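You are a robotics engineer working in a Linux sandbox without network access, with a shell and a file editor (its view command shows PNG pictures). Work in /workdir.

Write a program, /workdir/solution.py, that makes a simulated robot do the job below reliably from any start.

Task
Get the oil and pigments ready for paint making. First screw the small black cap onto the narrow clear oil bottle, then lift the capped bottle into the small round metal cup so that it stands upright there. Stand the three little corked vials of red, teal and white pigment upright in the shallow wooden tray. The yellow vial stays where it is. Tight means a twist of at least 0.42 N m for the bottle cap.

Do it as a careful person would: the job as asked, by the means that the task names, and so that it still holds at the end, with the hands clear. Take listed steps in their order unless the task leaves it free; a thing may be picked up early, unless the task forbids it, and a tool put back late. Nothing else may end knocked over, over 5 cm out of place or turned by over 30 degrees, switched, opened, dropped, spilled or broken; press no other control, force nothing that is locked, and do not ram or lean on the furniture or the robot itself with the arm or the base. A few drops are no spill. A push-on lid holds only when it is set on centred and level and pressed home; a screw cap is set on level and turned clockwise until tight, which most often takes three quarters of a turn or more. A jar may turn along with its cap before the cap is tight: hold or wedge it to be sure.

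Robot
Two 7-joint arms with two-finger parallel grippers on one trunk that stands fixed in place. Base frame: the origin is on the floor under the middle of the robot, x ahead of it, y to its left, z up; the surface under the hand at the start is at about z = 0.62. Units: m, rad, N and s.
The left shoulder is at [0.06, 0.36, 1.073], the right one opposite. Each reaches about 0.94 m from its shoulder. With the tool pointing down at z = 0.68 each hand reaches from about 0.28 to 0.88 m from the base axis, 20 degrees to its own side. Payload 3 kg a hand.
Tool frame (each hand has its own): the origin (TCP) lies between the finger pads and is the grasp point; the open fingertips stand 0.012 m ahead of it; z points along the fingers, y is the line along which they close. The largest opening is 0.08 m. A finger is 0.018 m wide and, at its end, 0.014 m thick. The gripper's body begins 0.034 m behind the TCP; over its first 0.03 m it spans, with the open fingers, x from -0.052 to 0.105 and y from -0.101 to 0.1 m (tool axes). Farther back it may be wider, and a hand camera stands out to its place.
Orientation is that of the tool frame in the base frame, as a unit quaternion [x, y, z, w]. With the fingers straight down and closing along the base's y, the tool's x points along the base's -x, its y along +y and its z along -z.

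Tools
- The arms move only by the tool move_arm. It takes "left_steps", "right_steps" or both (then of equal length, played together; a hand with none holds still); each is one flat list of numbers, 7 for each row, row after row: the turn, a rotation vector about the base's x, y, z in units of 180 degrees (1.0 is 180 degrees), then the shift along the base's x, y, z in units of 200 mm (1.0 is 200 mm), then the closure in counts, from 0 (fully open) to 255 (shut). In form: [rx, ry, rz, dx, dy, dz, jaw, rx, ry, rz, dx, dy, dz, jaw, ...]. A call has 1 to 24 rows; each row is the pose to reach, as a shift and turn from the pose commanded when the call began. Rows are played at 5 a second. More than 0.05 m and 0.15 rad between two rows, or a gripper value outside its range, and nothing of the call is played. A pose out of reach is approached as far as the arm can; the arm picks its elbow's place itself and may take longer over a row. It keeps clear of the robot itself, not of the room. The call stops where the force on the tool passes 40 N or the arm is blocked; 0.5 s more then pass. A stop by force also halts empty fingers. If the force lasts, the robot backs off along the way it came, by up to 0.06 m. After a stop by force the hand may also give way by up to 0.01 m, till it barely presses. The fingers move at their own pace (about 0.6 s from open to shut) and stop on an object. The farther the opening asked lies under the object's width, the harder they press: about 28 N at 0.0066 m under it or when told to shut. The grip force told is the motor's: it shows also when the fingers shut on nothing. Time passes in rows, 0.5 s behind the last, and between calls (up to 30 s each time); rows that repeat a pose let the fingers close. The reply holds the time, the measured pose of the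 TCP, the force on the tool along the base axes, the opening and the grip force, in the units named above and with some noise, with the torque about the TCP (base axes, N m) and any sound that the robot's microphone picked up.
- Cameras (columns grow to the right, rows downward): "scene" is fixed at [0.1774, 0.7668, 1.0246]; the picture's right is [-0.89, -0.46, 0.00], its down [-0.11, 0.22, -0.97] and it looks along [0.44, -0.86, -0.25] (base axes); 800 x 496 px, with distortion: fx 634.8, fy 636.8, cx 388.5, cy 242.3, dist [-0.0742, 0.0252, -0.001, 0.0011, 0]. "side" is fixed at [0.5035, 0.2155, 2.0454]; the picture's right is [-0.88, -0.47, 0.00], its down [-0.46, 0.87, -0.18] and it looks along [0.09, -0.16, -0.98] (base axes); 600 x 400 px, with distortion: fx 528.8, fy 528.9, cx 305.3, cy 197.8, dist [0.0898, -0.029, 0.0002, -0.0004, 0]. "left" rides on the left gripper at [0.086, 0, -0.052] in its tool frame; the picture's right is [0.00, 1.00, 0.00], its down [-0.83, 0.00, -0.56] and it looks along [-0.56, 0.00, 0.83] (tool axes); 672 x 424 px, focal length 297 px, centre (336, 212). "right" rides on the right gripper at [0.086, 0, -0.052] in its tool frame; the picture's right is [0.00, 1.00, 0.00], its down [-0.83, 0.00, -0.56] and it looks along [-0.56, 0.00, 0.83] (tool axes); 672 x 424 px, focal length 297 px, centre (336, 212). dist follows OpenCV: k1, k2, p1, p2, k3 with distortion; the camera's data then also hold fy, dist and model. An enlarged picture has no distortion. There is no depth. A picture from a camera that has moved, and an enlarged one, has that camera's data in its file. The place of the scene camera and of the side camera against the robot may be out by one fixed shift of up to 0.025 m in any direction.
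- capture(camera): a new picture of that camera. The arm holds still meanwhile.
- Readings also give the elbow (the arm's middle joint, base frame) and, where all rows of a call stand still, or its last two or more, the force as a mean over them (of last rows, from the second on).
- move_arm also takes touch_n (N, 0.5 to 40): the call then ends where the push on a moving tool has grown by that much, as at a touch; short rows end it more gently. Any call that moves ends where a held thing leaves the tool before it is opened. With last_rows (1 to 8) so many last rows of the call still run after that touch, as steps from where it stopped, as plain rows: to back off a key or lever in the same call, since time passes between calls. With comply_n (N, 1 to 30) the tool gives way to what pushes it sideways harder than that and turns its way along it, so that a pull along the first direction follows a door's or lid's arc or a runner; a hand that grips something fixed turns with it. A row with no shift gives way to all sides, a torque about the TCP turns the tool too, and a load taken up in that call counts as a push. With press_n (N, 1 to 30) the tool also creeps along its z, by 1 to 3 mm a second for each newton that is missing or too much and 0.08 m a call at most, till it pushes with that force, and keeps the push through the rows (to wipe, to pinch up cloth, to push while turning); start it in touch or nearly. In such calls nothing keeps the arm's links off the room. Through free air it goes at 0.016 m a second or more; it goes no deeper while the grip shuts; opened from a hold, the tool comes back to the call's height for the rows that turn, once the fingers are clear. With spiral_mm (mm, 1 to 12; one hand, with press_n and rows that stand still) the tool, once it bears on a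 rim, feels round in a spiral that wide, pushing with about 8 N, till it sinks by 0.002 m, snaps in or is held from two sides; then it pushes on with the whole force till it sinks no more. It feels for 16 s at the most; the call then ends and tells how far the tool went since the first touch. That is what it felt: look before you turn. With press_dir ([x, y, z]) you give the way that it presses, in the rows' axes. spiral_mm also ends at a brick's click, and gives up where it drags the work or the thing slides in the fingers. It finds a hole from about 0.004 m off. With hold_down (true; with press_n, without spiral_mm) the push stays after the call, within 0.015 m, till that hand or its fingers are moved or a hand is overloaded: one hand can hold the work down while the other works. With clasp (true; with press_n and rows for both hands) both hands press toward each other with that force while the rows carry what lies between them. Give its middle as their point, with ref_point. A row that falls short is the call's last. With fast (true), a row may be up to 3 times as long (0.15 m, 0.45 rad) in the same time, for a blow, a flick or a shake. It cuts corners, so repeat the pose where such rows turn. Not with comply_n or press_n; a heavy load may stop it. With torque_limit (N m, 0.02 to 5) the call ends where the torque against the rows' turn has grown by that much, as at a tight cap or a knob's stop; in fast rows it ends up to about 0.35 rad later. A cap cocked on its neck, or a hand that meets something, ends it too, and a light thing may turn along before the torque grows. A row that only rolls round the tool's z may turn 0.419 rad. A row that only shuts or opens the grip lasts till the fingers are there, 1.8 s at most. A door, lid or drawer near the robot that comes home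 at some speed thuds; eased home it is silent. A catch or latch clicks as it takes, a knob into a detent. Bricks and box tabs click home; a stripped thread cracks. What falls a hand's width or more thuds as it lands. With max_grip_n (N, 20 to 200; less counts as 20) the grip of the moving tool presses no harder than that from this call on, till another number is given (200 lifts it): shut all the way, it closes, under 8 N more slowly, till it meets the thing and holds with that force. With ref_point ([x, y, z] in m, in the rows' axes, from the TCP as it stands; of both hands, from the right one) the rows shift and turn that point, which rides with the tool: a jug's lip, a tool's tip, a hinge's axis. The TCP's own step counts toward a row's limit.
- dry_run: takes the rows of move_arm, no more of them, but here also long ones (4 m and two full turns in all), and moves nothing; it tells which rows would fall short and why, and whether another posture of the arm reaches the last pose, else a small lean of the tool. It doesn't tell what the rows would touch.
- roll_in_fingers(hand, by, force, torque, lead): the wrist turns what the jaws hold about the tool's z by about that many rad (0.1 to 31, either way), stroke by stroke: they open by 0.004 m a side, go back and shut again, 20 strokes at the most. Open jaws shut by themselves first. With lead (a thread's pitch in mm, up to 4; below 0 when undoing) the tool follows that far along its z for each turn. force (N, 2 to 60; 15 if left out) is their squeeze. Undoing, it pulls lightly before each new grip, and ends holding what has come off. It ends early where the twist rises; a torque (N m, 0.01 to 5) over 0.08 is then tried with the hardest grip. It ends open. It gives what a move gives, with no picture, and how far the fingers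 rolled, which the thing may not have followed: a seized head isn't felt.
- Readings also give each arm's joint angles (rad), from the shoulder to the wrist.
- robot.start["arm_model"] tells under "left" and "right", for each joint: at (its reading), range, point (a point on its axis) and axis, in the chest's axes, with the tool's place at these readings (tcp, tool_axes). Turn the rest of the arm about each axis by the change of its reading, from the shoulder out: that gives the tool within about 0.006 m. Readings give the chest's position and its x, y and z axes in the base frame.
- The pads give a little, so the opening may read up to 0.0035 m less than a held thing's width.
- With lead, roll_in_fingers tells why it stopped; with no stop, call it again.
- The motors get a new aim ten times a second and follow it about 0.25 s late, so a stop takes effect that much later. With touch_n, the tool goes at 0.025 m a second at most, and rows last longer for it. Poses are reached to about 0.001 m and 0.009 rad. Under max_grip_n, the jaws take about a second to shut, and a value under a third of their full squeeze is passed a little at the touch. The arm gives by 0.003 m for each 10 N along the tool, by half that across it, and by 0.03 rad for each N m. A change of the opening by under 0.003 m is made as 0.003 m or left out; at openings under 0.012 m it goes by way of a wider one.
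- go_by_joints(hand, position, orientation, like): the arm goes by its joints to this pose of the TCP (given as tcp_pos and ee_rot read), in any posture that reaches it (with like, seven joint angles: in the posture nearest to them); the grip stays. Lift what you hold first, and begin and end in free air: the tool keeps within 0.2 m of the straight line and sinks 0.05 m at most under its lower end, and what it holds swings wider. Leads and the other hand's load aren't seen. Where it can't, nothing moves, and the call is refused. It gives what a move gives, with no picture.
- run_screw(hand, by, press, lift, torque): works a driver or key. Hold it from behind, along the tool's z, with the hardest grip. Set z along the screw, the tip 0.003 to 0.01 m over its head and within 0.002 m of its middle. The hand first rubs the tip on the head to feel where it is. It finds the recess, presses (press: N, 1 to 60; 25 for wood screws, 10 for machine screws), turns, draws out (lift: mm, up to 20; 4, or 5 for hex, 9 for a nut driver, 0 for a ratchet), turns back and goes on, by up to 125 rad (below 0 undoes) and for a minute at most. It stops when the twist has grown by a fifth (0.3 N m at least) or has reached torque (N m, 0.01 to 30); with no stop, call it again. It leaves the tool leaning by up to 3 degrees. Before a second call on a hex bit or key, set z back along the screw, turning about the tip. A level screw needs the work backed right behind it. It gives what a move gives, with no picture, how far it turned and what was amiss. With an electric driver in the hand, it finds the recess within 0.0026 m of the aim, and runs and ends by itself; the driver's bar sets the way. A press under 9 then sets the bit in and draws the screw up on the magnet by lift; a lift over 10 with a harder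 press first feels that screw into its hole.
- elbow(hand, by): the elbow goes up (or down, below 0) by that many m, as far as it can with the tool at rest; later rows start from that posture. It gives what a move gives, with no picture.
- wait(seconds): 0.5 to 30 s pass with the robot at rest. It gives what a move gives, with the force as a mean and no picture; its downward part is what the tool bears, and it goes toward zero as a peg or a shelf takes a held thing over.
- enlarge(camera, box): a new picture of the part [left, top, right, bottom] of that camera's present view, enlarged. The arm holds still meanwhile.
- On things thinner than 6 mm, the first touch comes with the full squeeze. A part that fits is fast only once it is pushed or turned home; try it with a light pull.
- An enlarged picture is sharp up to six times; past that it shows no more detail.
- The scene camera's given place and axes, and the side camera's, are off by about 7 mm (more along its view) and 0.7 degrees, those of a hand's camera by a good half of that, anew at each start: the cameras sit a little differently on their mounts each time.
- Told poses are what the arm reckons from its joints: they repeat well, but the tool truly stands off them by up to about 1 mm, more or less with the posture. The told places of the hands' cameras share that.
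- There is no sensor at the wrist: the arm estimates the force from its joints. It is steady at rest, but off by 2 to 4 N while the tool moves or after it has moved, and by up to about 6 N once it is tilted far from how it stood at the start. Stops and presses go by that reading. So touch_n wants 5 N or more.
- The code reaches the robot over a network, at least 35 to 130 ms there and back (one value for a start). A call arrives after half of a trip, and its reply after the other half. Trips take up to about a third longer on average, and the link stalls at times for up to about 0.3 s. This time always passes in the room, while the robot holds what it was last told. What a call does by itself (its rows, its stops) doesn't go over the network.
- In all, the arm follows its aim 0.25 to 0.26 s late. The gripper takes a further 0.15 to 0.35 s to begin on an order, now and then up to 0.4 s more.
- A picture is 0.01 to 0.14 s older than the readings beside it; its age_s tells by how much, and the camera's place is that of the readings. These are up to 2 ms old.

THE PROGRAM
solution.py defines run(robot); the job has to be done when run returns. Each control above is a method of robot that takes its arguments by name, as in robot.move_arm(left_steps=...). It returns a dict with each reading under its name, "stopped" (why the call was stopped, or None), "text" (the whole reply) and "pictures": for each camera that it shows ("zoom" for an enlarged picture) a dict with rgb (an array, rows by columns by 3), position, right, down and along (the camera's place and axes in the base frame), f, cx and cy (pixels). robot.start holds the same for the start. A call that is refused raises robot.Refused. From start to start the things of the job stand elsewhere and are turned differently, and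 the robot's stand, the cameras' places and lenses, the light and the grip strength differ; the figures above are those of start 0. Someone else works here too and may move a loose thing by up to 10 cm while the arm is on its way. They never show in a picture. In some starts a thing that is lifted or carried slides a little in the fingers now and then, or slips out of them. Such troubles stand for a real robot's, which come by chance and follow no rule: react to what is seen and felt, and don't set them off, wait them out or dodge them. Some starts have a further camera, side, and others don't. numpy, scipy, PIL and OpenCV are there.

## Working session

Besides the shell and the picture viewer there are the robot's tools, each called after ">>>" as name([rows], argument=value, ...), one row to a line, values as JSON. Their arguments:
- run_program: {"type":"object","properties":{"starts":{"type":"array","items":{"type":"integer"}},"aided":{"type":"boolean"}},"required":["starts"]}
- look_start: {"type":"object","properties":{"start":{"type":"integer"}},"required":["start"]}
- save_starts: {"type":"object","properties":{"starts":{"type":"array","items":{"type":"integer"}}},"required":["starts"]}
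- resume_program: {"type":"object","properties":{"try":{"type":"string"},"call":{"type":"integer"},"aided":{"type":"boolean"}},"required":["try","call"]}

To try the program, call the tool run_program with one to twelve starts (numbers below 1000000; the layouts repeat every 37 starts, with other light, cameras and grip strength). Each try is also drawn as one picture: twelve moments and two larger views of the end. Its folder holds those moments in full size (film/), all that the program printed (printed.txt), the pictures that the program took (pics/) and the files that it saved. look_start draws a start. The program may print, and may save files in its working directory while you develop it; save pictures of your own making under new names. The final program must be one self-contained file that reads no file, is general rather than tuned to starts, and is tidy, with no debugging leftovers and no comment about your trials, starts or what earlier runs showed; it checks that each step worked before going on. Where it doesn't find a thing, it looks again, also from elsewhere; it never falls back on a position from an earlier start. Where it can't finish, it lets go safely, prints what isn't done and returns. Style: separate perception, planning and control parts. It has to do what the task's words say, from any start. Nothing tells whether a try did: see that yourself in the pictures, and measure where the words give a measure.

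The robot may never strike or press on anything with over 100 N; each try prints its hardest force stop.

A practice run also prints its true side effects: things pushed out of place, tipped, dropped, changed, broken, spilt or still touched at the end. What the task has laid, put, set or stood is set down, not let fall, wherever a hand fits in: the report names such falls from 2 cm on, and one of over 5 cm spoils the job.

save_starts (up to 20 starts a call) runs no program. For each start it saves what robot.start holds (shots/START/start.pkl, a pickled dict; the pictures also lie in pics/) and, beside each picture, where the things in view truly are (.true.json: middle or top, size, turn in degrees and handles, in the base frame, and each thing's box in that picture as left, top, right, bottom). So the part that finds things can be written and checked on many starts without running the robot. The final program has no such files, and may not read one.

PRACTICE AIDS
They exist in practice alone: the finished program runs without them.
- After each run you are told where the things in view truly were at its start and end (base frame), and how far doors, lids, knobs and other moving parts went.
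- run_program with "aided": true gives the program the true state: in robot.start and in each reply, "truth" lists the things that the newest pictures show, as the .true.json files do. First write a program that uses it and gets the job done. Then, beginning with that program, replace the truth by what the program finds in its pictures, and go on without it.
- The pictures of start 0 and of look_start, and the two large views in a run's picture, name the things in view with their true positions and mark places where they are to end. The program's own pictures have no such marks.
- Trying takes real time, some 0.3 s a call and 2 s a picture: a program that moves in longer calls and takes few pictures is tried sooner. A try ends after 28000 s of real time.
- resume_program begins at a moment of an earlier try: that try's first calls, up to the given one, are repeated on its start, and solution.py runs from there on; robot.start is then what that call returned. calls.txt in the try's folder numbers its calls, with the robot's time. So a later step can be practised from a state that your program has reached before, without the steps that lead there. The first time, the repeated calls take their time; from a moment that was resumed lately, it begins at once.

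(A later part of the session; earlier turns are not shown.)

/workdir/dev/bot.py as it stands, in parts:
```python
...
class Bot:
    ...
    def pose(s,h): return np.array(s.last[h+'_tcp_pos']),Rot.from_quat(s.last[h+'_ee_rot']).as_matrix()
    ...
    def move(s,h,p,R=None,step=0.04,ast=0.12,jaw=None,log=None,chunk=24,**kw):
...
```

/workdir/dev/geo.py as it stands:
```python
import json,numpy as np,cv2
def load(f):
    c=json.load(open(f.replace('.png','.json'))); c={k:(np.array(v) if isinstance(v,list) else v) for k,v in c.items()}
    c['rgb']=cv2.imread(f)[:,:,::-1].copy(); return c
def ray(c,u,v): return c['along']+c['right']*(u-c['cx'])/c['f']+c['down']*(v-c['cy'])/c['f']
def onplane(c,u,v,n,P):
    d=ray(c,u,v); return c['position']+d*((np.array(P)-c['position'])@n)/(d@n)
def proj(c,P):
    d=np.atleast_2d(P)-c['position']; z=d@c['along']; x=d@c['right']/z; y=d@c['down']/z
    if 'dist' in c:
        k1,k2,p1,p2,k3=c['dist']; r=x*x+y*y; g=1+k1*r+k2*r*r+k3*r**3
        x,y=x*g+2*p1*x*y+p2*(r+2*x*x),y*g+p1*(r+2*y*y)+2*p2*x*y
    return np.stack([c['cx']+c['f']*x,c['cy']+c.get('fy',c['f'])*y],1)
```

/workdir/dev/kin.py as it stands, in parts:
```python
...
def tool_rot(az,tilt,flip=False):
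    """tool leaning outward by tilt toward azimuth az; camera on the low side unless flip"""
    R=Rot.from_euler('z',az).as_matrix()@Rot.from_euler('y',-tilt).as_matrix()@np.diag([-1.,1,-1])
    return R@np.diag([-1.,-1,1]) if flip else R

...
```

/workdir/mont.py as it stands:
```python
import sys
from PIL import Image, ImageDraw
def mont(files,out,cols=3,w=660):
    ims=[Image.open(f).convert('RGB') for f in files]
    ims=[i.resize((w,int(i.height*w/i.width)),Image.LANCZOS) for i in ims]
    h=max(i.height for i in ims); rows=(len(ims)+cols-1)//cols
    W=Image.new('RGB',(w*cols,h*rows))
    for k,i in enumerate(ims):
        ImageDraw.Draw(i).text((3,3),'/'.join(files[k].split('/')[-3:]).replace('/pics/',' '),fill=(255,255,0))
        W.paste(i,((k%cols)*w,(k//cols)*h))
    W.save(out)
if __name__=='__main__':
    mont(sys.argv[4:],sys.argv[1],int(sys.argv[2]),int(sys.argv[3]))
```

```bash
cd /workdir/runs/005_start6; grep -v '^      right' printed.txt | sed 's/"[a-z]* joints allow[^"]*",*//; s/q \[[^]]*\]//' | cut -c1-420 | head -24
```

```text
 left t 1.6 p [0.6101, 0.1098, 0.9501] F [1.5, 0.4, 0.7] T [-0.07, 0.11, -0.06] op 0.08 gf 0.0   []
 left t 5.0 p [0.6104, 0.1094, 0.6341] F [0.1, -0.5, 0.1] T [0.07, -0.06, 0.04] op 0.08 gf 0.0   []
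closed left t 6.7 p [0.6104, 0.1099, 0.6341] F [0.7, 0.1, 0.1] T [0.0, -0.03, 0.03] op 0.0324 gf 37.8   []
 left t 8.8 p [0.6093, 0.1103, 0.95] F [0.4, 0.7, -0.6] T [-0.04, 0.06, -0.14] op 0.0324 gf 37.3   []
   truth [('linseed oil bottle', [0.519, 0.197, 0.704], -11.0, 0, [0.62, 0.788]), ('bottle cap', [0.609, 0.11, 0.943], 0.0, 0, [0.935, 0.951])]
goj right t 14.7 p [0.5194, 0.1227, 0.858] F [-0.4, -1.1, 3.0] T [-0.39, -0.2, 0.01] op 0.08 gf 0.0   
stopped stopped in row 5 (right hand): the arm was blocked (hand on something outside); the commanded pose is now the measured one
down right t 16.5 p [0.522, 0.1254, 0.7034] F [0.0, -1.3, 3.4] T [-0.37, -0.11, -0.02] op 0.08 gf 0.1  stopped in row 5 (right hand): the arm was blocked (hand on something outside); the commanded pose is now the measured one [ 'the right wrist leant on something, up to 41 N', 'hardest press of base, trunk or arm so far: 32 N', 'stops so far: 1', 'stopped in row 5 (right hand): the arm was blocked (hand on something 
in right t 18.2 p [0.5171, 0.1927, 0.6866] F [-0.9, -1.8, 2.3] T [-0.26, -0.12, -0.1] op 0.08 gf 0.1   [ 'the right wrist leant on something, up to 19 N', 'hardest press of base, trunk or arm so far: 32 N', 'stops so far: 1']
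   truth [('linseed oil bottle', [0.519, 0.197, 0.704], -11.0, 0, [0.62, 0.788]), ('bottle cap', [0.551, 0.299, 0.944], 0.0, 0, [0.936, 0.952])]
closed right t 19.9 p [0.5176, 0.1925, 0.6868] F [-1.3, -2.5, 5.4] T [-0.27, -0.05, 0.01] op 0.0619 gf 38.0   [ 'hardest press of base, trunk or arm so far: 32 N', 'stops so far: 1']
   truth [('linseed oil bottle', [0.518, 0.197, 0.704], -11.0, 0, [0.62, 0.788]), ('bottle cap', [0.55, 0.299, 0.944], 0.0, 0, [0.936, 0.952])]
over left t 24.4 p [0.52, 0.1965, 0.83] F [1.3, 0.0, 0.3] T [-0.04, 0.17, 0.01] op 0.0324 gf 37.9   [ 'hardest press of base, trunk or arm so far: 32 N', 'stops so far: 1']
near left t 27.6 p [0.5191, 0.1971, 0.8065] F [1.3, 0.2, 0.1] T [-0.09, 0.11, -0.03] op 0.0324 gf 38.0   ['hardest press of base, trunk or arm so far: 32 N', 'stops so far: 1']
stopped stopped in row 4 (left hand): the force on the tool changed by as much as was asked; the commanded pose now lies on the row's line, as far along as the tool got
touch left t 29.0 p [0.519, 0.1977, 0.8022] F [1.2, 0.8, 1.6] T [-0.12, 0.15, -0.03] op 0.0324 gf 37.9  stopped in row 4 (left hand): the force on the tool changed by as much as was asked; the commanded pose now lies on the row's line, as far along as the tool got [ 'hardest press of base, trunk or arm so far: 32 N', 'stops so far: 1', "stopped in row 4 (left hand): the force on the tool changed by as much as was ask
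   truth [('linseed oil bottle', [0.518, 0.197, 0.704], -11.0, 0, [0.62, 0.788]), ('bottle cap', [0.519, 0.198, 0.796], 130.0, 0, [0.788, 0.804])]
wait left t 30.2 p [0.519, 0.1976, 0.8022] F [1.3, 0.8, 1.8] T [-0.13, 0.16, -0.03] op 0.0324 gf 38.2   ['hardest press of base, trunk or arm so far: 32 N', 'stops so far: 1']
turn 0 left t 31.4 p [0.5201, 0.1965, 0.8025] F [0.5, -0.5, 5.6] T [-0.15, 0.14, -0.03] op 0.0324 gf 38.2   [ 'hardest press of base, trunk or arm so far: 32 N', 'stops so far: 1']
turn 1 left t 32.6 p [0.5193, 0.1968, 0.8024] F [0.3, -0.2, 5.0] T [-0.08, 0.18, 0.1] op 0.0324 gf 37.8   [ 'hardest press of base, trunk or arm so far: 32 N', 'stops so far: 1']
turn 2 left t 33.7 p [0.5195, 0.1963, 0.8024] F [-1.6, -1.7, 7.1] T [-0.04, 0.04, 0.0] op 0.0324 gf 38.3   [ 'hardest press of base, trunk or arm so far: 32 N', 'stops so far: 1']
turn 3 left t 34.9 p [0.5193, 0.1963, 0.8023] F [0.8, 1.2, 5.4] T [-0.23, 0.21, -0.03] op 0.0324 gf 38.4   [ 'hardest press of base, trunk or arm so far: 32 N', 'stops so far: 1']
   truth [('linseed oil bottle', [0.518, 0.197, 0.704], -11.0, 0, [0.62, 0.788]), ('bottle cap', [0.519, 0.196, 0.796], 50.0, 0, [0.788, 0.804])]
turn 4 left t 36.2 p [0.5193, 0.1963, 0.8025] F [0.9, -0.8, 5.4] T [-0.09, 0.32, -0.01] op 0.0324 gf 38.4   [ 'hardest press of base, trunk or arm so far: 32 N', 'stops so far: 1']
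```

View /workdir/runs/005_start6/film.png

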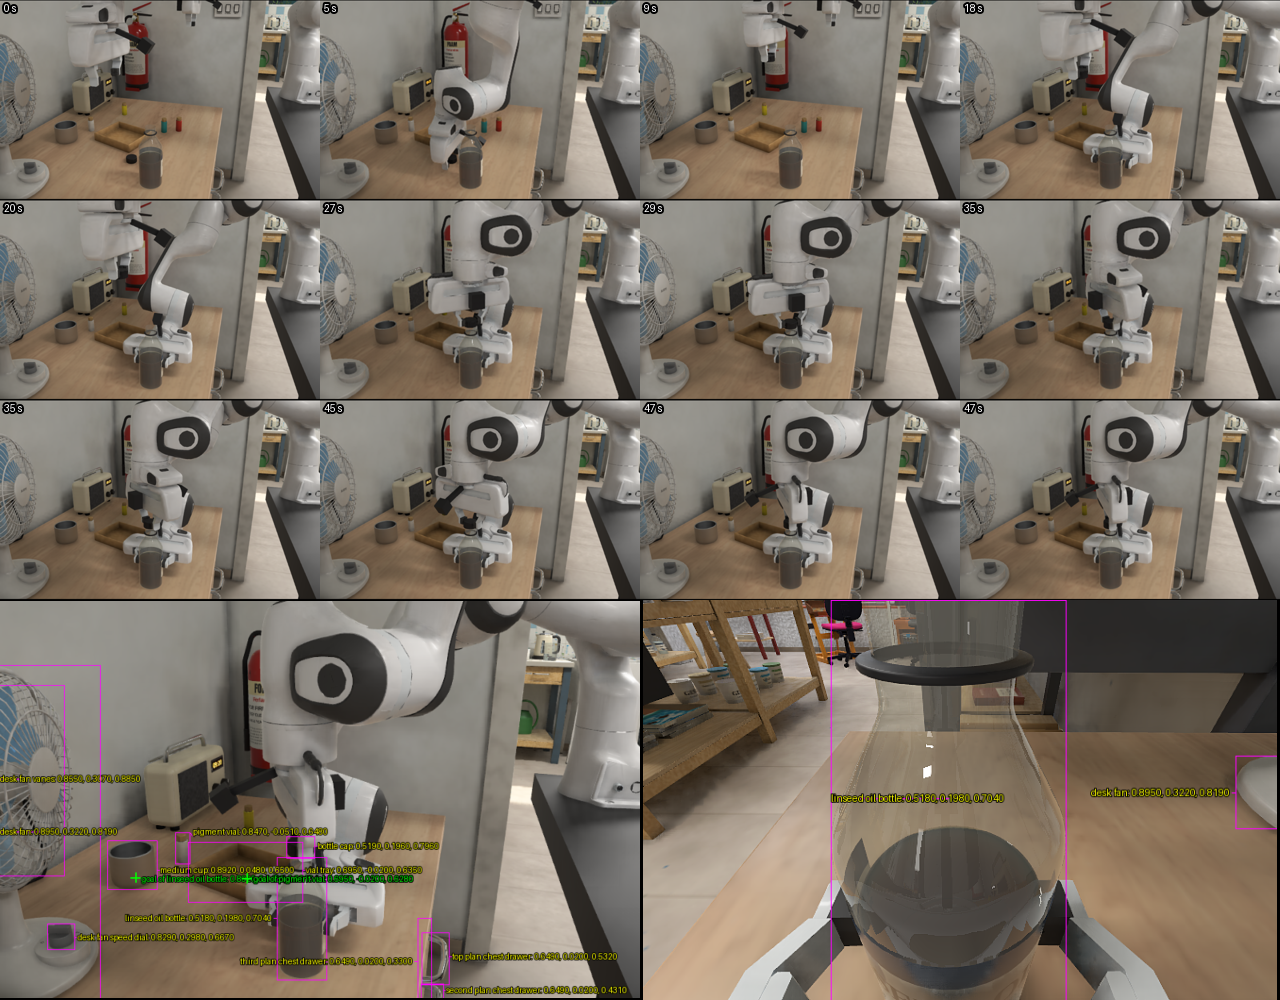

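```bash
cd /workdir; sed -n 1,26p runs/005_start6/calls.txt | tr '\n' ';'; cat >> dev/bot.py <<'E'
    def brief(s,h,tag=''):
        L=s.last; print(tag,h[0],'t',L['t'],'p',L[h+'_tcp_pos'],'F',L[h+'_force'],'T',L[h+'_ft_torque'],'op',L[h+'_opening'],'gf',L[h+'_gripper_force'],'q7',L[h+'_joint angles'][6],
            [l for l in L['text'].split('\n') if not l.startswith(('left_','right_','chest','t:','hardest','stops so','left joints','right joints'))] or '')
E
cat > solution.py <<'E'
import sys; sys.path.insert(0,'/workdir/dev')
import numpy as np, pickle
from kin import *; from bot import *
np.set_printoptions(precision=4,suppress=True,linewidth=200)
D=np.radians
def run(robot):
    b=Bot(robot); b.jaw={'left':255,'right':255}
    def truth():
        r=robot.capture(camera='scene'); print('   truth',[(t['centre'],t['yaw'],t['tilt'],t['foot_top_z']) for t in r['truth'] if t['name'] in('linseed oil bottle','bottle cap')])
    b.brief('left'); truth()
    b.last=robot.move_arm(left_steps=[0,0,0,0,0,0,255]*10,press_n=8,spiral_mm=4); b.brief('left','spiral'); truth()
    b.cmd['left']=b.pose('left')
    for k in range(14):
        p,Rc=b.cmd['left']
        b.move('left',p,Rot.from_euler('z',-D(20)).as_matrix()@Rc,ast=0.12,press_n=6,torque_limit=0.6); b.cmd['left']=(b.pose('left')[0],b.cmd['left'][1]); b.brief('left','turn %d'%k); print('     right T',b.last['right_ft_torque'])
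        if k%4==3: truth()
        if b.last['stopped']: break
    truth(); robot.capture(camera='right')
E
```

```text
1 1.6 s move_arm;2 3.4 s move_arm;3 3.4 s capture;4 5.0 s move_arm;5 5.1 s capture;6 6.7 s move_arm;7 8.8 s move_arm;8 8.9 s capture;9 9.0 s capture;10 11.3 s move_arm;11 14.7 s go_by_joints;12 16.5 s move_arm;13 16.6 s capture;14 18.2 s move_arm;15 18.2 s capture;16 19.9 s move_arm;17 20.0 s capture;18 24.4 s move_arm;19 24.5 s capture;20 24.6 s enlarge;21 26.5 s move_arm;22 27.6 s wait;23 29.0 s move_arm;24 29.1 s capture;25 30.2 s wait;26 31.4 s move_arm;
```

>>> resume_program(try="005_start6", call=25, aided=true)

```text
start 6: the program ran to its end; ended at 54 s after 22 calls; force stops 0; side effects: oil bottle is still touched; oil bottle/cap is still touched; picture: runs/006_start6/film.png
truly, at the start (base frame, m): linseed oil bottle middle [0.519, 0.197, 0.704], turned -11.0 degrees; medium cup middle [0.892, 0.048, 0.65], turned -94.0 degrees; pigment vial middle [0.515, -0.154, 0.648], turned -75.0 degrees; vial tray middle [0.695, -0.02, 0.635], turned -17.0 degrees; pigment vial middle [0.568, -0.127, 0.648], turned -132.0 degrees; pigment vial middle [0.847, -0.051, 0.648], turned 18.0 degrees; desk fan vanes middle [0.855, 0.307, 0.885], turned to 0.0 degrees (shut 0.0, open 180.0); bottle cap middle [0.61, 0.11, 0.628], turned 0.0 degrees; desk fan speed dial middle [0.829, 0.298, 0.667], turned to 0.0 degrees (shut 0.0, open 120.0); desk fan middle [0.895, 0.322, 0.819], turned -70.0 degrees
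truly, at the end (base frame, m): linseed oil bottle middle [0.518, 0.196, 0.704], turned -16.0 degrees; medium cup middle [0.892, 0.048, 0.65], turned -94.0 degrees; pigment vial middle [0.514, -0.143, 0.631], turned -2.0 degrees; vial tray middle [0.695, -0.02, 0.635], turned -17.0 degrees; pigment vial middle [0.568, -0.127, 0.648], turned -132.0 degrees; pigment vial middle [0.847, -0.051, 0.648], turned 18.0 degrees; bottle cap middle [0.518, 0.196, 0.783], turned -144.0 degrees; top plan chest drawer middle [0.649, 0.02, 0.532], slid to 0.0 (shut 0.0, open 0.613); desk fan speed dial middle [0.829, 0.298, 0.667], turned to 0.0 degrees (shut 0.0, open 120.0); second plan chest drawer middle [0.649, 0.02, 0.431], slid to 0.0 (shut 0.0, open 0.613); desk fan vanes middle [0.855, 0.307, 0.885], turned to 0.0 degrees (shut 0.0, open 180.0); desk fan middle [0.895, 0.322, 0.819], turned -70.0 degrees; third plan chest drawer middle [0.649, 0.02, 0.33], slid to 0.0 (shut 0.0, open 0.613)
truly, parts that move: desk fan vanes turns from 0 (shut) to 180 (open) degrees: 0 at the start, 0 to 0 on the way, 0 at the end; desk fan speed dial turns from 0 (shut) to 120 (open) degrees: 0 at the start, 0 to 0 on the way, 0 at the end; top plan chest drawer slides from 0 (shut) to 613 (open) mm: 0 at the start, 0 to 0 on the way, 0 at the end; second plan chest drawer slides from 0 (shut) to 613 (open) mm: 0 at the start, 0 to 0 on the way, 0 at the end; third plan chest drawer slides from 0 (shut) to 613 (open) mm: 0 at the start, 0 to 0 on the way, 0 at the end; fourth plan chest drawer slides from 0 (shut) to 613 (open) mm: 0 at the start, 0 to 0 on the way, 0 at the end
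9, 0.795])]
turn 0 l t 38.1 p [0.5174, 0.1963, 0.7927] F [-0.2, 1.5, 5.6] T [-0.05, 0.04, 0.03] op 0.0324 gf 38.4 q7 1.653 
     right T [-0.16, -0.02, -0.19]
turn 1 l t 39.3 p [0.5175, 0.1967, 0.7924] F [0.2, 0.1, 6.1] T [0.01, 0.09, 0.06] op 0.0324 gf 38.1 q7 1.349 
     right T [-0.23, -0.08, -0.18]
turn 2 l t 40.5 p [0.5172, 0.197, 0.7922] F [-0.3, 0.4, 5.4] T [0.17, 0.09, -0.07] op 0.0324 gf 38.2 q7 1.04 
     right T [-0.4, 0.04, -0.1]
turn 3 l t 41.6 p [0.5174, 0.1968, 0.792] F [-0.4, 0.3, 5.2] T [0.14, 0.17, 0.03] op 0.0324 gf 38.1 q7 0.742 
     right T [-0.34, 0.09, -0.03]
   truth [([0.518, 0.197, 0.704], -12.0, 0, [0.62, 0.788]), ([0.517, 0.197, 0.786], 50.0, 0, [0.778, 0.794])]
turn 4 l t 42.9 p [0.5174, 0.1966, 0.7919] F [0.7, 1.7, 5.6] T [0.02, 0.22, 0.04] op 0.0324 gf 37.7 q7 0.447 
     right T [-0.33, 0.17, -0.03]
turn 5 l t 44.1 p [0.5174, 0.1965, 0.7916] F [1.0, -0.1, 5.8] T [0.24, 0.15, 0.01] op 0.0324 gf 37.6 q7 0.148 
     right T [-0.32, 0.06, -0.05]
turn 6 l t 45.3 p [0.5178, 0.1966, 0.7914] F [1.5, 0.9, 3.3] T [0.15, -0.15, 0.02] op 0.0324 gf 37.6 q7 -0.147 
     right T [-0.32, 0.09, -0.08]
turn 7 l t 46.4 p [0.5177, 0.1967, 0.7913] F [2.1, 2.3, 4.9] T [-0.11, -0.05, -0.05] op 0.0324 gf 38.0 q7 -0.436 
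     right T [-0.43, 0.08, -0.11]
   truth [([0.518, 0.197, 0.704], -12.0, 0, [0.62, 0.788]), ([0.518, 0.197, 0.785], -30.0, 0, [0.777, 0.793])]
turn 8 l t 47.7 p [0.5178, 0.1962, 0.7911] F [1.2, 1.1, 4.3] T [0.07, -0.01, -0.03] op 0.0324 gf 38.1 q7 -0.724 
     right T [-0.42, 0.08, -0.12]
turn 9 l t 48.9 p [0.5179, 0.1962, 0.7909] F [-0.4, 2.0, 7.3] T [-0.08, -0.14, 0.04] op 0.0324 gf 38.1 q7 -1.012 
     right T [-0.38, 0.18, -0.13]
turn 10 l t 50.0 p [0.5179, 0.196, 0.7905] F [-0.1, 3.0, 6.8] T [-0.12, -0.07, -0.03] op 0.0324 gf 37.7 q7 -1.3 
     right T [-0.35, 0.19, -0.12]
turn 11 l t 51.2 p [0.5178, 0.1963, 0.7902] F [0.9, 2.5, 5.9] T [-0.11, -0.03, 0.06] op 0.0324 gf 37.9 q7 -1.59 
     right T [-0.48, 0.11, -0.18]
   truth [([0.518, 0.197, 0.704], -12.0, 0, [0.62, 0.788]), ([0.518, 0.196, 0.784], -110.0, 0, [0.776, 0.792])]
turn 12 l t 52.6 p [0.5175, 0.1965, 0.7901] F [1.2, 0.5, 3.2] T [-0.3, 0.0, 0.57] op 0.0324 gf 37.9 q7 -1.862 
     right T [-0.35, -0.04, -0.68]
turn 13 l t 53.8 p [0.518, 0.196, 0.7899] F [-1.7, 1.9, 8.4] T [-0.12, -0.06, 0.85] op 0.0327 gf 38.2 q7 -2.129 
     right T [-0.05, 0.02, -0.95]
   truth [([0.518, 0.196, 0.704], -16.0, 0, [0.62, 0.788]), ([0.518, 0.196, 0.783], -145.0, 0, [0.775, 0.792])]
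```

```bash
cd /workdir; head -4 runs/006_start6/printed.txt | cut -c1-600; python3 mont.py pics/m.png 3 660 runs/005_start6/pics/0*_left.png runs/005_start6/pics/*_zoom.png runs/006_start6/pics/*right.png; ls runs/005_start6/pics/*.png runs/006_start6/pics/*.png
```

```text
 l t 30.2 p [0.5191, 0.1975, 0.8024] F [1.3, 0.8, 1.8] T [-0.13, 0.16, -0.03] op 0.0324 gf 37.9 q7 1.977 
   truth [([0.518, 0.197, 0.704], -11.0, 0, [0.62, 0.788]), ([0.519, 0.198, 0.796], 130.0, 0, [0.788, 0.804])]
spiral l t 36.9 p [0.5171, 0.1963, 0.793] F [1.1, 0.0, -0.5] T [0.06, 0.13, -0.02] op 0.0324 gf 38.1 q7 1.965 ['the left tool went since the first touch: [-0.0022, -0.0011, -0.0093]', 'stopped in row 10 (left hand): it sank and bears again, or is held from two sides; the commanded pose is now the measured one']
   truth [([0.517, 0.197, 0.704], -12.0, 0, [0.62, 0.789]), ([0.517, 0.196, 0.787], 130.0, 0, [0.779, 0.795])]
runs/005_start6/pics/000_left.png
runs/005_start6/pics/000_right.png
runs/005_start6/pics/000_scene.png
runs/005_start6/pics/000_side.png
runs/005_start6/pics/003_left.png
runs/005_start6/pics/006_left.png
runs/005_start6/pics/009_left.png
runs/005_start6/pics/010_scene.png
runs/005_start6/pics/015_right.png
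runs/005_start6/pics/017_scene.png
runs/005_start6/pics/019_scene.png
runs/005_start6/pics/021_left.png
runs/005_start6/pics/022_zoom.png
runs/005_start6/pics/027_scene.png
runs/005_start6/pics/034_scene.png
runs/005_start6/pics/039_scene.png
runs/005_start6/pics/044_scene.png
runs/005_start6/pics/047_scene.png
runs/006_start6/pics/032_scene.png
runs/006_start6/pics/035_scene.png
runs/006_start6/pics/040_scene.png
runs/006_start6/pics/045_scene.png
runs/006_start6/pics/050_scene.png
runs/006_start6/pics/053_scene.png
runs/006_start6/pics/054_right.png
```

View /workdir/pics/m.png

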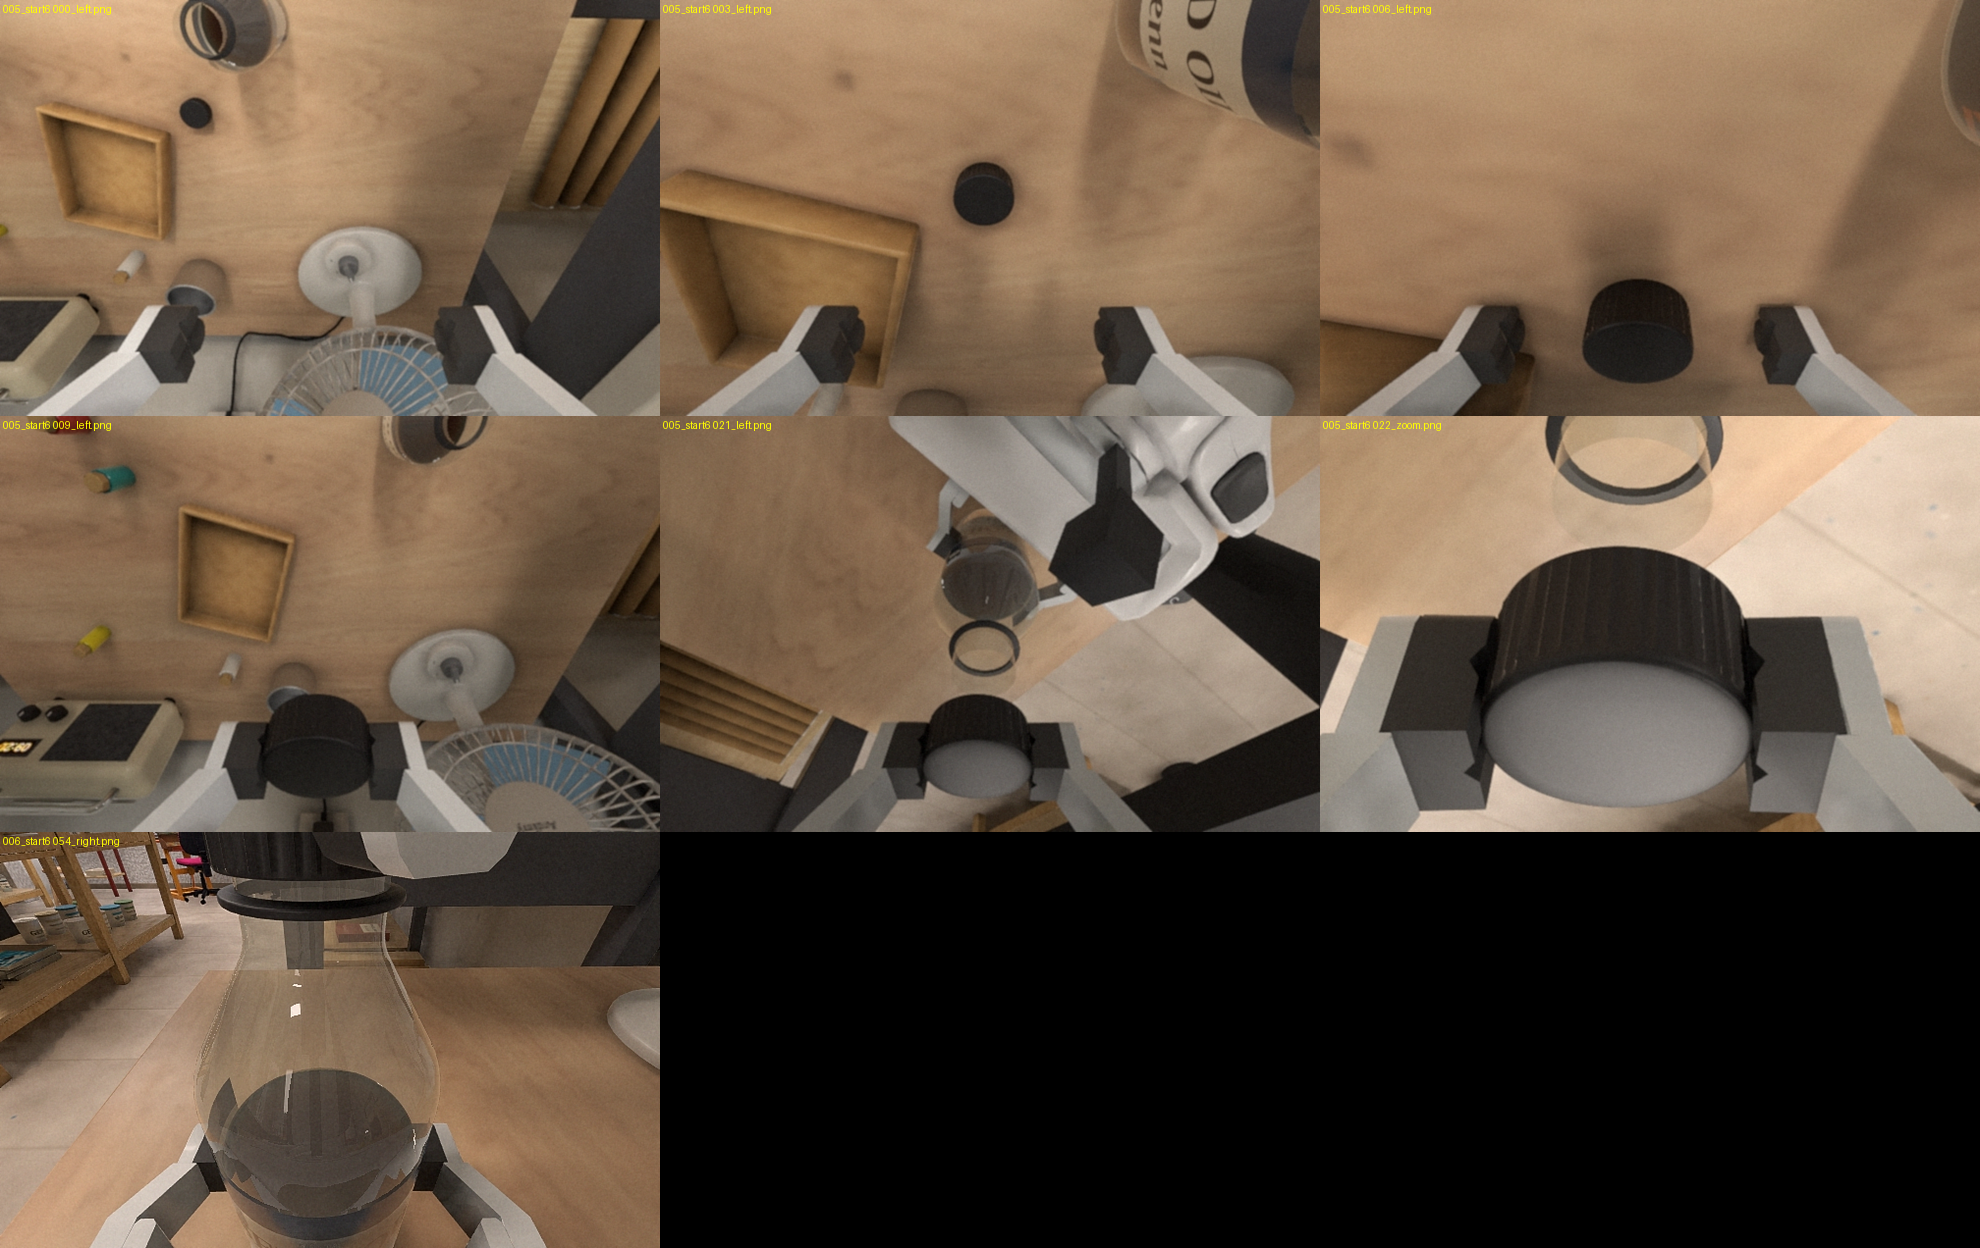

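```bash
cd /workdir
tail -3 runs/006_start6/calls.txt; cat > solution.py <<'E'
import sys; sys.path.insert(0,'/workdir/dev')
import numpy as np, pickle
from kin import *; from bot import *
np.set_printoptions(precision=4,suppress=True,linewidth=200)
D=np.radians
def run(robot):
    b=Bot(robot); b.jaw={'left':255,'right':255}
    def truth():
        r=robot.enlarge(camera='scene',box=[300,280,460,496]); print('   truth',[(t['centre'],t['yaw'],t['tilt'],t['foot_top_z']) for t in r['truth'] if t['name'] in('linseed oil bottle','bottle cap')])
    def turn(a,**kw):
        p,Rc=b.cmd['left']; b.move('left',p,Rot.from_euler('z',D(a)).as_matrix()@Rc,ast=0.05,**kw)
        print('turn',a,'yaw %.1f'%np.degrees(np.arctan2(*b.pose('left')[1][1::-1,0])),'Tl',b.last['left_ft_torque'][2],'Tr',b.last['right_ft_torque'][2],'z',b.last['left_tcp_pos'][2],[l for l in b.last['text'].split('\n') if not l.startswith(('left_','right_','chest','t:','hardest','stops so','left joints','right joints'))])
    for k in range(8): turn(3)
    truth()
    for k in range(16): turn(-4)
    truth()
    b.move('left',b.cmd['left'][0],jaw=100); b.brief('left','open'); b.move('left',b.cmd['left'][0],tool_rot(D(-90),0));b.move('left',b.cmd['left'][0],tool_rot(0,0)); b.move('left',b.cmd['left'][0],jaw=255); b.brief('left','regrip')
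    b.move('right',b.cmd['right'][0],jaw=0); b.move('right',b.cmd['right'][0]+[0,-0.07,0.03]); b.move('right',b.cmd['right'][0]+[0,-0.1,0.2])
    b.last=robot.wait(seconds=1); b.brief('left','before')
    b.move('left',b.cmd['left'][0]+[0,0,0.08],step=0.02); b.last=robot.wait(seconds=1); b.brief('left','lifted'); truth(); robot.capture(camera='left')
    b.move('left',b.cmd['left'][0]+[0.15,0,0],step=0.04); b.brief('left','moved'); truth()
    b.move('left',b.cmd['left'][0]+[0,0,-0.074],step=0.02); b.move('left',b.cmd['left'][0]+[0,0,-0.015],step=0.002,touch_n=5); b.brief('left','set'); truth()
E
```

```text
45 53.8 s move_arm
46 53.8 s capture
47 53.9 s capture
```

>>> resume_program(try="006_start6", call=45, aided=true)

```text
start 6: the program ran to its end; ended at 101 s after 43 calls; force stops 0; side effects: oil bottle/cap is still touched; picture: runs/007_start6/film.png
truly, at the start (base frame, m): linseed oil bottle middle [0.519, 0.197, 0.704], turned -11.0 degrees; medium cup middle [0.892, 0.048, 0.65], turned -94.0 degrees; pigment vial middle [0.515, -0.154, 0.648], turned -75.0 degrees; vial tray middle [0.695, -0.02, 0.635], turned -17.0 degrees; pigment vial middle [0.568, -0.127, 0.648], turned -132.0 degrees; pigment vial middle [0.847, -0.051, 0.648], turned 18.0 degrees; desk fan vanes middle [0.855, 0.307, 0.885], turned to 0.0 degrees (shut 0.0, open 180.0); bottle cap middle [0.61, 0.11, 0.628], turned 0.0 degrees; desk fan speed dial middle [0.829, 0.298, 0.667], turned to 0.0 degrees (shut 0.0, open 120.0); desk fan middle [0.895, 0.322, 0.819], turned -70.0 degrees
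truly, at the end (base frame, m): linseed oil bottle middle [0.668, 0.197, 0.704], turned -14.0 degrees; medium cup middle [0.892, 0.048, 0.65], turned -94.0 degrees; pigment vial middle [0.514, -0.143, 0.631], turned -2.0 degrees; vial tray middle [0.695, -0.02, 0.635], turned -17.0 degrees; pigment vial middle [0.568, -0.127, 0.648], turned -132.0 degrees; pigment vial middle [0.847, -0.051, 0.648], turned 18.0 degrees; bottle cap middle [0.668, 0.197, 0.784], turned -142.0 degrees; desk fan speed dial middle [0.829, 0.298, 0.667], turned to 0.0 degrees (shut 0.0, open 120.0); desk fan vanes middle [0.855, 0.307, 0.885], turned to 0.0 degrees (shut 0.0, open 180.0); desk fan middle [0.895, 0.322, 0.819], turned -70.0 degrees; top plan chest drawer middle [0.649, 0.02, 0.532], slid to 0.0 (shut 0.0, open 0.613); second plan chest drawer middle [0.649, 0.02, 0.431], slid to 0.0 (shut 0.0, open 0.613); desk fan cord middle [1.05, 0.191, 0.649]; desk fan plug middle [1.078, 0.1, 0.8], turned -90.0 degrees
truly, parts that move: desk fan vanes turns from 0 (shut) to 180 (open) degrees: 0 at the start, 0 to 0 on the way, 0 at the end; desk fan speed dial turns from 0 (shut) to 120 (open) degrees: 0 at the start, 0 to 0 on the way, 0 at the end; top plan chest drawer slides from 0 (shut) to 613 (open) mm: 0 at the start, 0 to 0 on the way, 0 at the end; second plan chest drawer slides from 0 (shut) to 613 (open) mm: 0 at the start, 0 to 0 on the way, 0 at the end; third plan chest drawer slides from 0 (shut) to 613 (open) mm: 0 at the start, 0 to 0 on the way, 0 at the end
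Tl -0.84 Tr 0.76 z 0.7898 []
turn 3 yaw 42.9 Tl -0.82 Tr 0.76 z 0.7898 []
turn 3 yaw 46.6 Tl -0.73 Tr 0.68 z 0.7898 []
turn 3 yaw 49.4 Tl -0.65 Tr 0.6 z 0.7898 []
turn 3 yaw 52.6 Tl -0.5 Tr 0.47 z 0.7899 []
   truth [([0.517, 0.196, 0.704], -13.0, 0, [0.62, 0.788]), ([0.517, 0.196, 0.784], -126.0, 0, [0.776, 0.792])]
turn -4 yaw 50.4 Tl 0.34 Tr -0.53 z 0.7898 []
turn -4 yaw 47.0 Tl 0.54 Tr -0.68 z 0.7899 []
turn -4 yaw 42.8 Tl 0.63 Tr -0.77 z 0.7899 []
turn -4 yaw 39.2 Tl 0.8 Tr -0.86 z 0.7898 []
turn -4 yaw 35.4 Tl 0.71 Tr -0.87 z 0.7898 []
turn -4 yaw 31.3 Tl 0.79 Tr -0.83 z 0.7897 []
turn -4 yaw 27.3 Tl 0.87 Tr -0.77 z 0.7897 []
turn -4 yaw 23.5 Tl 0.86 Tr -1.03 z 0.7896 []
turn -4 yaw 19.2 Tl 0.7 Tr -0.97 z 0.7894 []
turn -4 yaw 15.1 Tl 0.65 Tr -0.92 z 0.7893 []
turn -4 yaw 11.2 Tl 0.79 Tr -0.98 z 0.789 []
turn -4 yaw 7.9 Tl 1.18 Tr -1.12 z 0.789 []
turn -4 yaw 4.1 Tl 1.14 Tr -1.17 z 0.7893 []
turn -4 yaw -0.1 Tl 0.92 Tr -1.02 z 0.7893 []
turn -4 yaw -4.5 Tl 0.79 Tr -1.0 z 0.7892 []
turn -4 yaw -8.6 Tl 0.7 Tr -0.87 z 0.7893 []
   truth [([0.517, 0.197, 0.704], -16.0, 1, [0.62, 0.789]), ([0.517, 0.197, 0.784], -144.0, 1, [0.775, 0.792])]
open l t 78.9 p [0.5184, 0.1964, 0.7892] F [0.3, 0.4, -0.6] T [-0.03, -0.06, -0.14] op 0.0486 gf 0.1 q7 -2.723 
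regrip l t 87.7 p [0.5172, 0.1962, 0.7873] F [0.2, 1.2, 0.0] T [-0.03, 0.11, -0.08] op 0.0329 gf 38.2 q7 0.003 
before l t 93.2 p [0.5172, 0.1964, 0.7873] F [0.2, 0.7, -0.9] T [0.03, 0.06, -0.11] op 0.0329 gf 38.7 q7 0.003 
lifted l t 96.1 p [0.5165, 0.1968, 0.867] F [1.0, 0.6, -2.5] T [-0.07, 0.14, -0.16] op 0.0329 gf 37.8 q7 0.169 
   truth [([0.517, 0.197, 0.783], -14.0, 0, [0.699, 0.868]), ([0.517, 0.197, 0.863], -142.0, 0, [0.855, 0.871])]
moved l t 97.7 p [0.6668, 0.196, 0.867] F [-0.2, 2.6, -2.9] T [-0.3, 0.01, -0.02] op 0.0329 gf 37.8 q7 0.012 
   truth [([0.667, 0.196, 0.783], -14.0, 0, [0.699, 0.868]), ([0.667, 0.196, 0.863], -142.0, 0, [0.855, 0.871])]
stopped stopped in row 6 (left hand): the force on the tool changed by as much as was asked; the commanded pose now lies on the row's line, as far along as the tool got
set l t 100.8 p [0.6676, 0.1968, 0.7874] F [1.0, 1.3, -2.5] T [-0.17, 0.12, -0.02] op 0.0329 gf 38.4 q7 -0.031 ["stopped in row 6 (left hand): the force on the tool changed by as much as was asked; the commanded pose now lies on the row's line, as far along as the tool got"]
   truth [([0.668, 0.197, 0.704], -14.0, 0, [0.62, 0.788]), ([0.668, 0.197, 0.784], -142.0, 0, [0.776, 0.792])]
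```

```bash
cd /workdir
cat > solution.py <<'E'
import sys; sys.path.insert(0,'/workdir/dev')
import numpy as np, pickle
from kin import *; from bot import *
D=np.radians
def run(robot):
    b=Bot(robot); out=[]
    def shot(h):
        r=robot.capture(camera=h); out.append(dict(hand=h,pic=r['pictures'][h],tcp=b.last[h+'_tcp_pos'],rot=b.last[h+'_ee_rot'],truth=r['truth'],q=b.q(h)))
    for h in('left','right'):
        out.append(dict(hand=h,pic=robot.start['pictures'][h],tcp=b.last[h+'_tcp_pos'],rot=b.last[h+'_ee_rot'],truth=robot.start['truth'],q=b.q(h)))
    def R(az,pitch): return tool_rot(D(az),D(pitch))
    for h,s in(('left',1),('right',-1)): b.move(h,[0.42,0.30*s,1.08],R(0,-15))
    for h,s in(('left',1),('right',-1)):
        shot(h)
        for p,az,pt in [([0.55,0.12,1.05],0,-15),([0.55,0.12,1.05],-75,-15),([0.55,0.05,1.0],75,-10),([0.5,0.2,0.92],-20,0),([0.42,0.30,1.08],-15,-15)]:
            b.move(h,[p[0],p[1]*s,p[2]],R(az*s,pt)); shot(h); 
            if 'reach' in b.last['text']: b.brief(h)
    pickle.dump((out,robot.start),open('survey.pkl','wb'))
E
```

```text
(no output)
```

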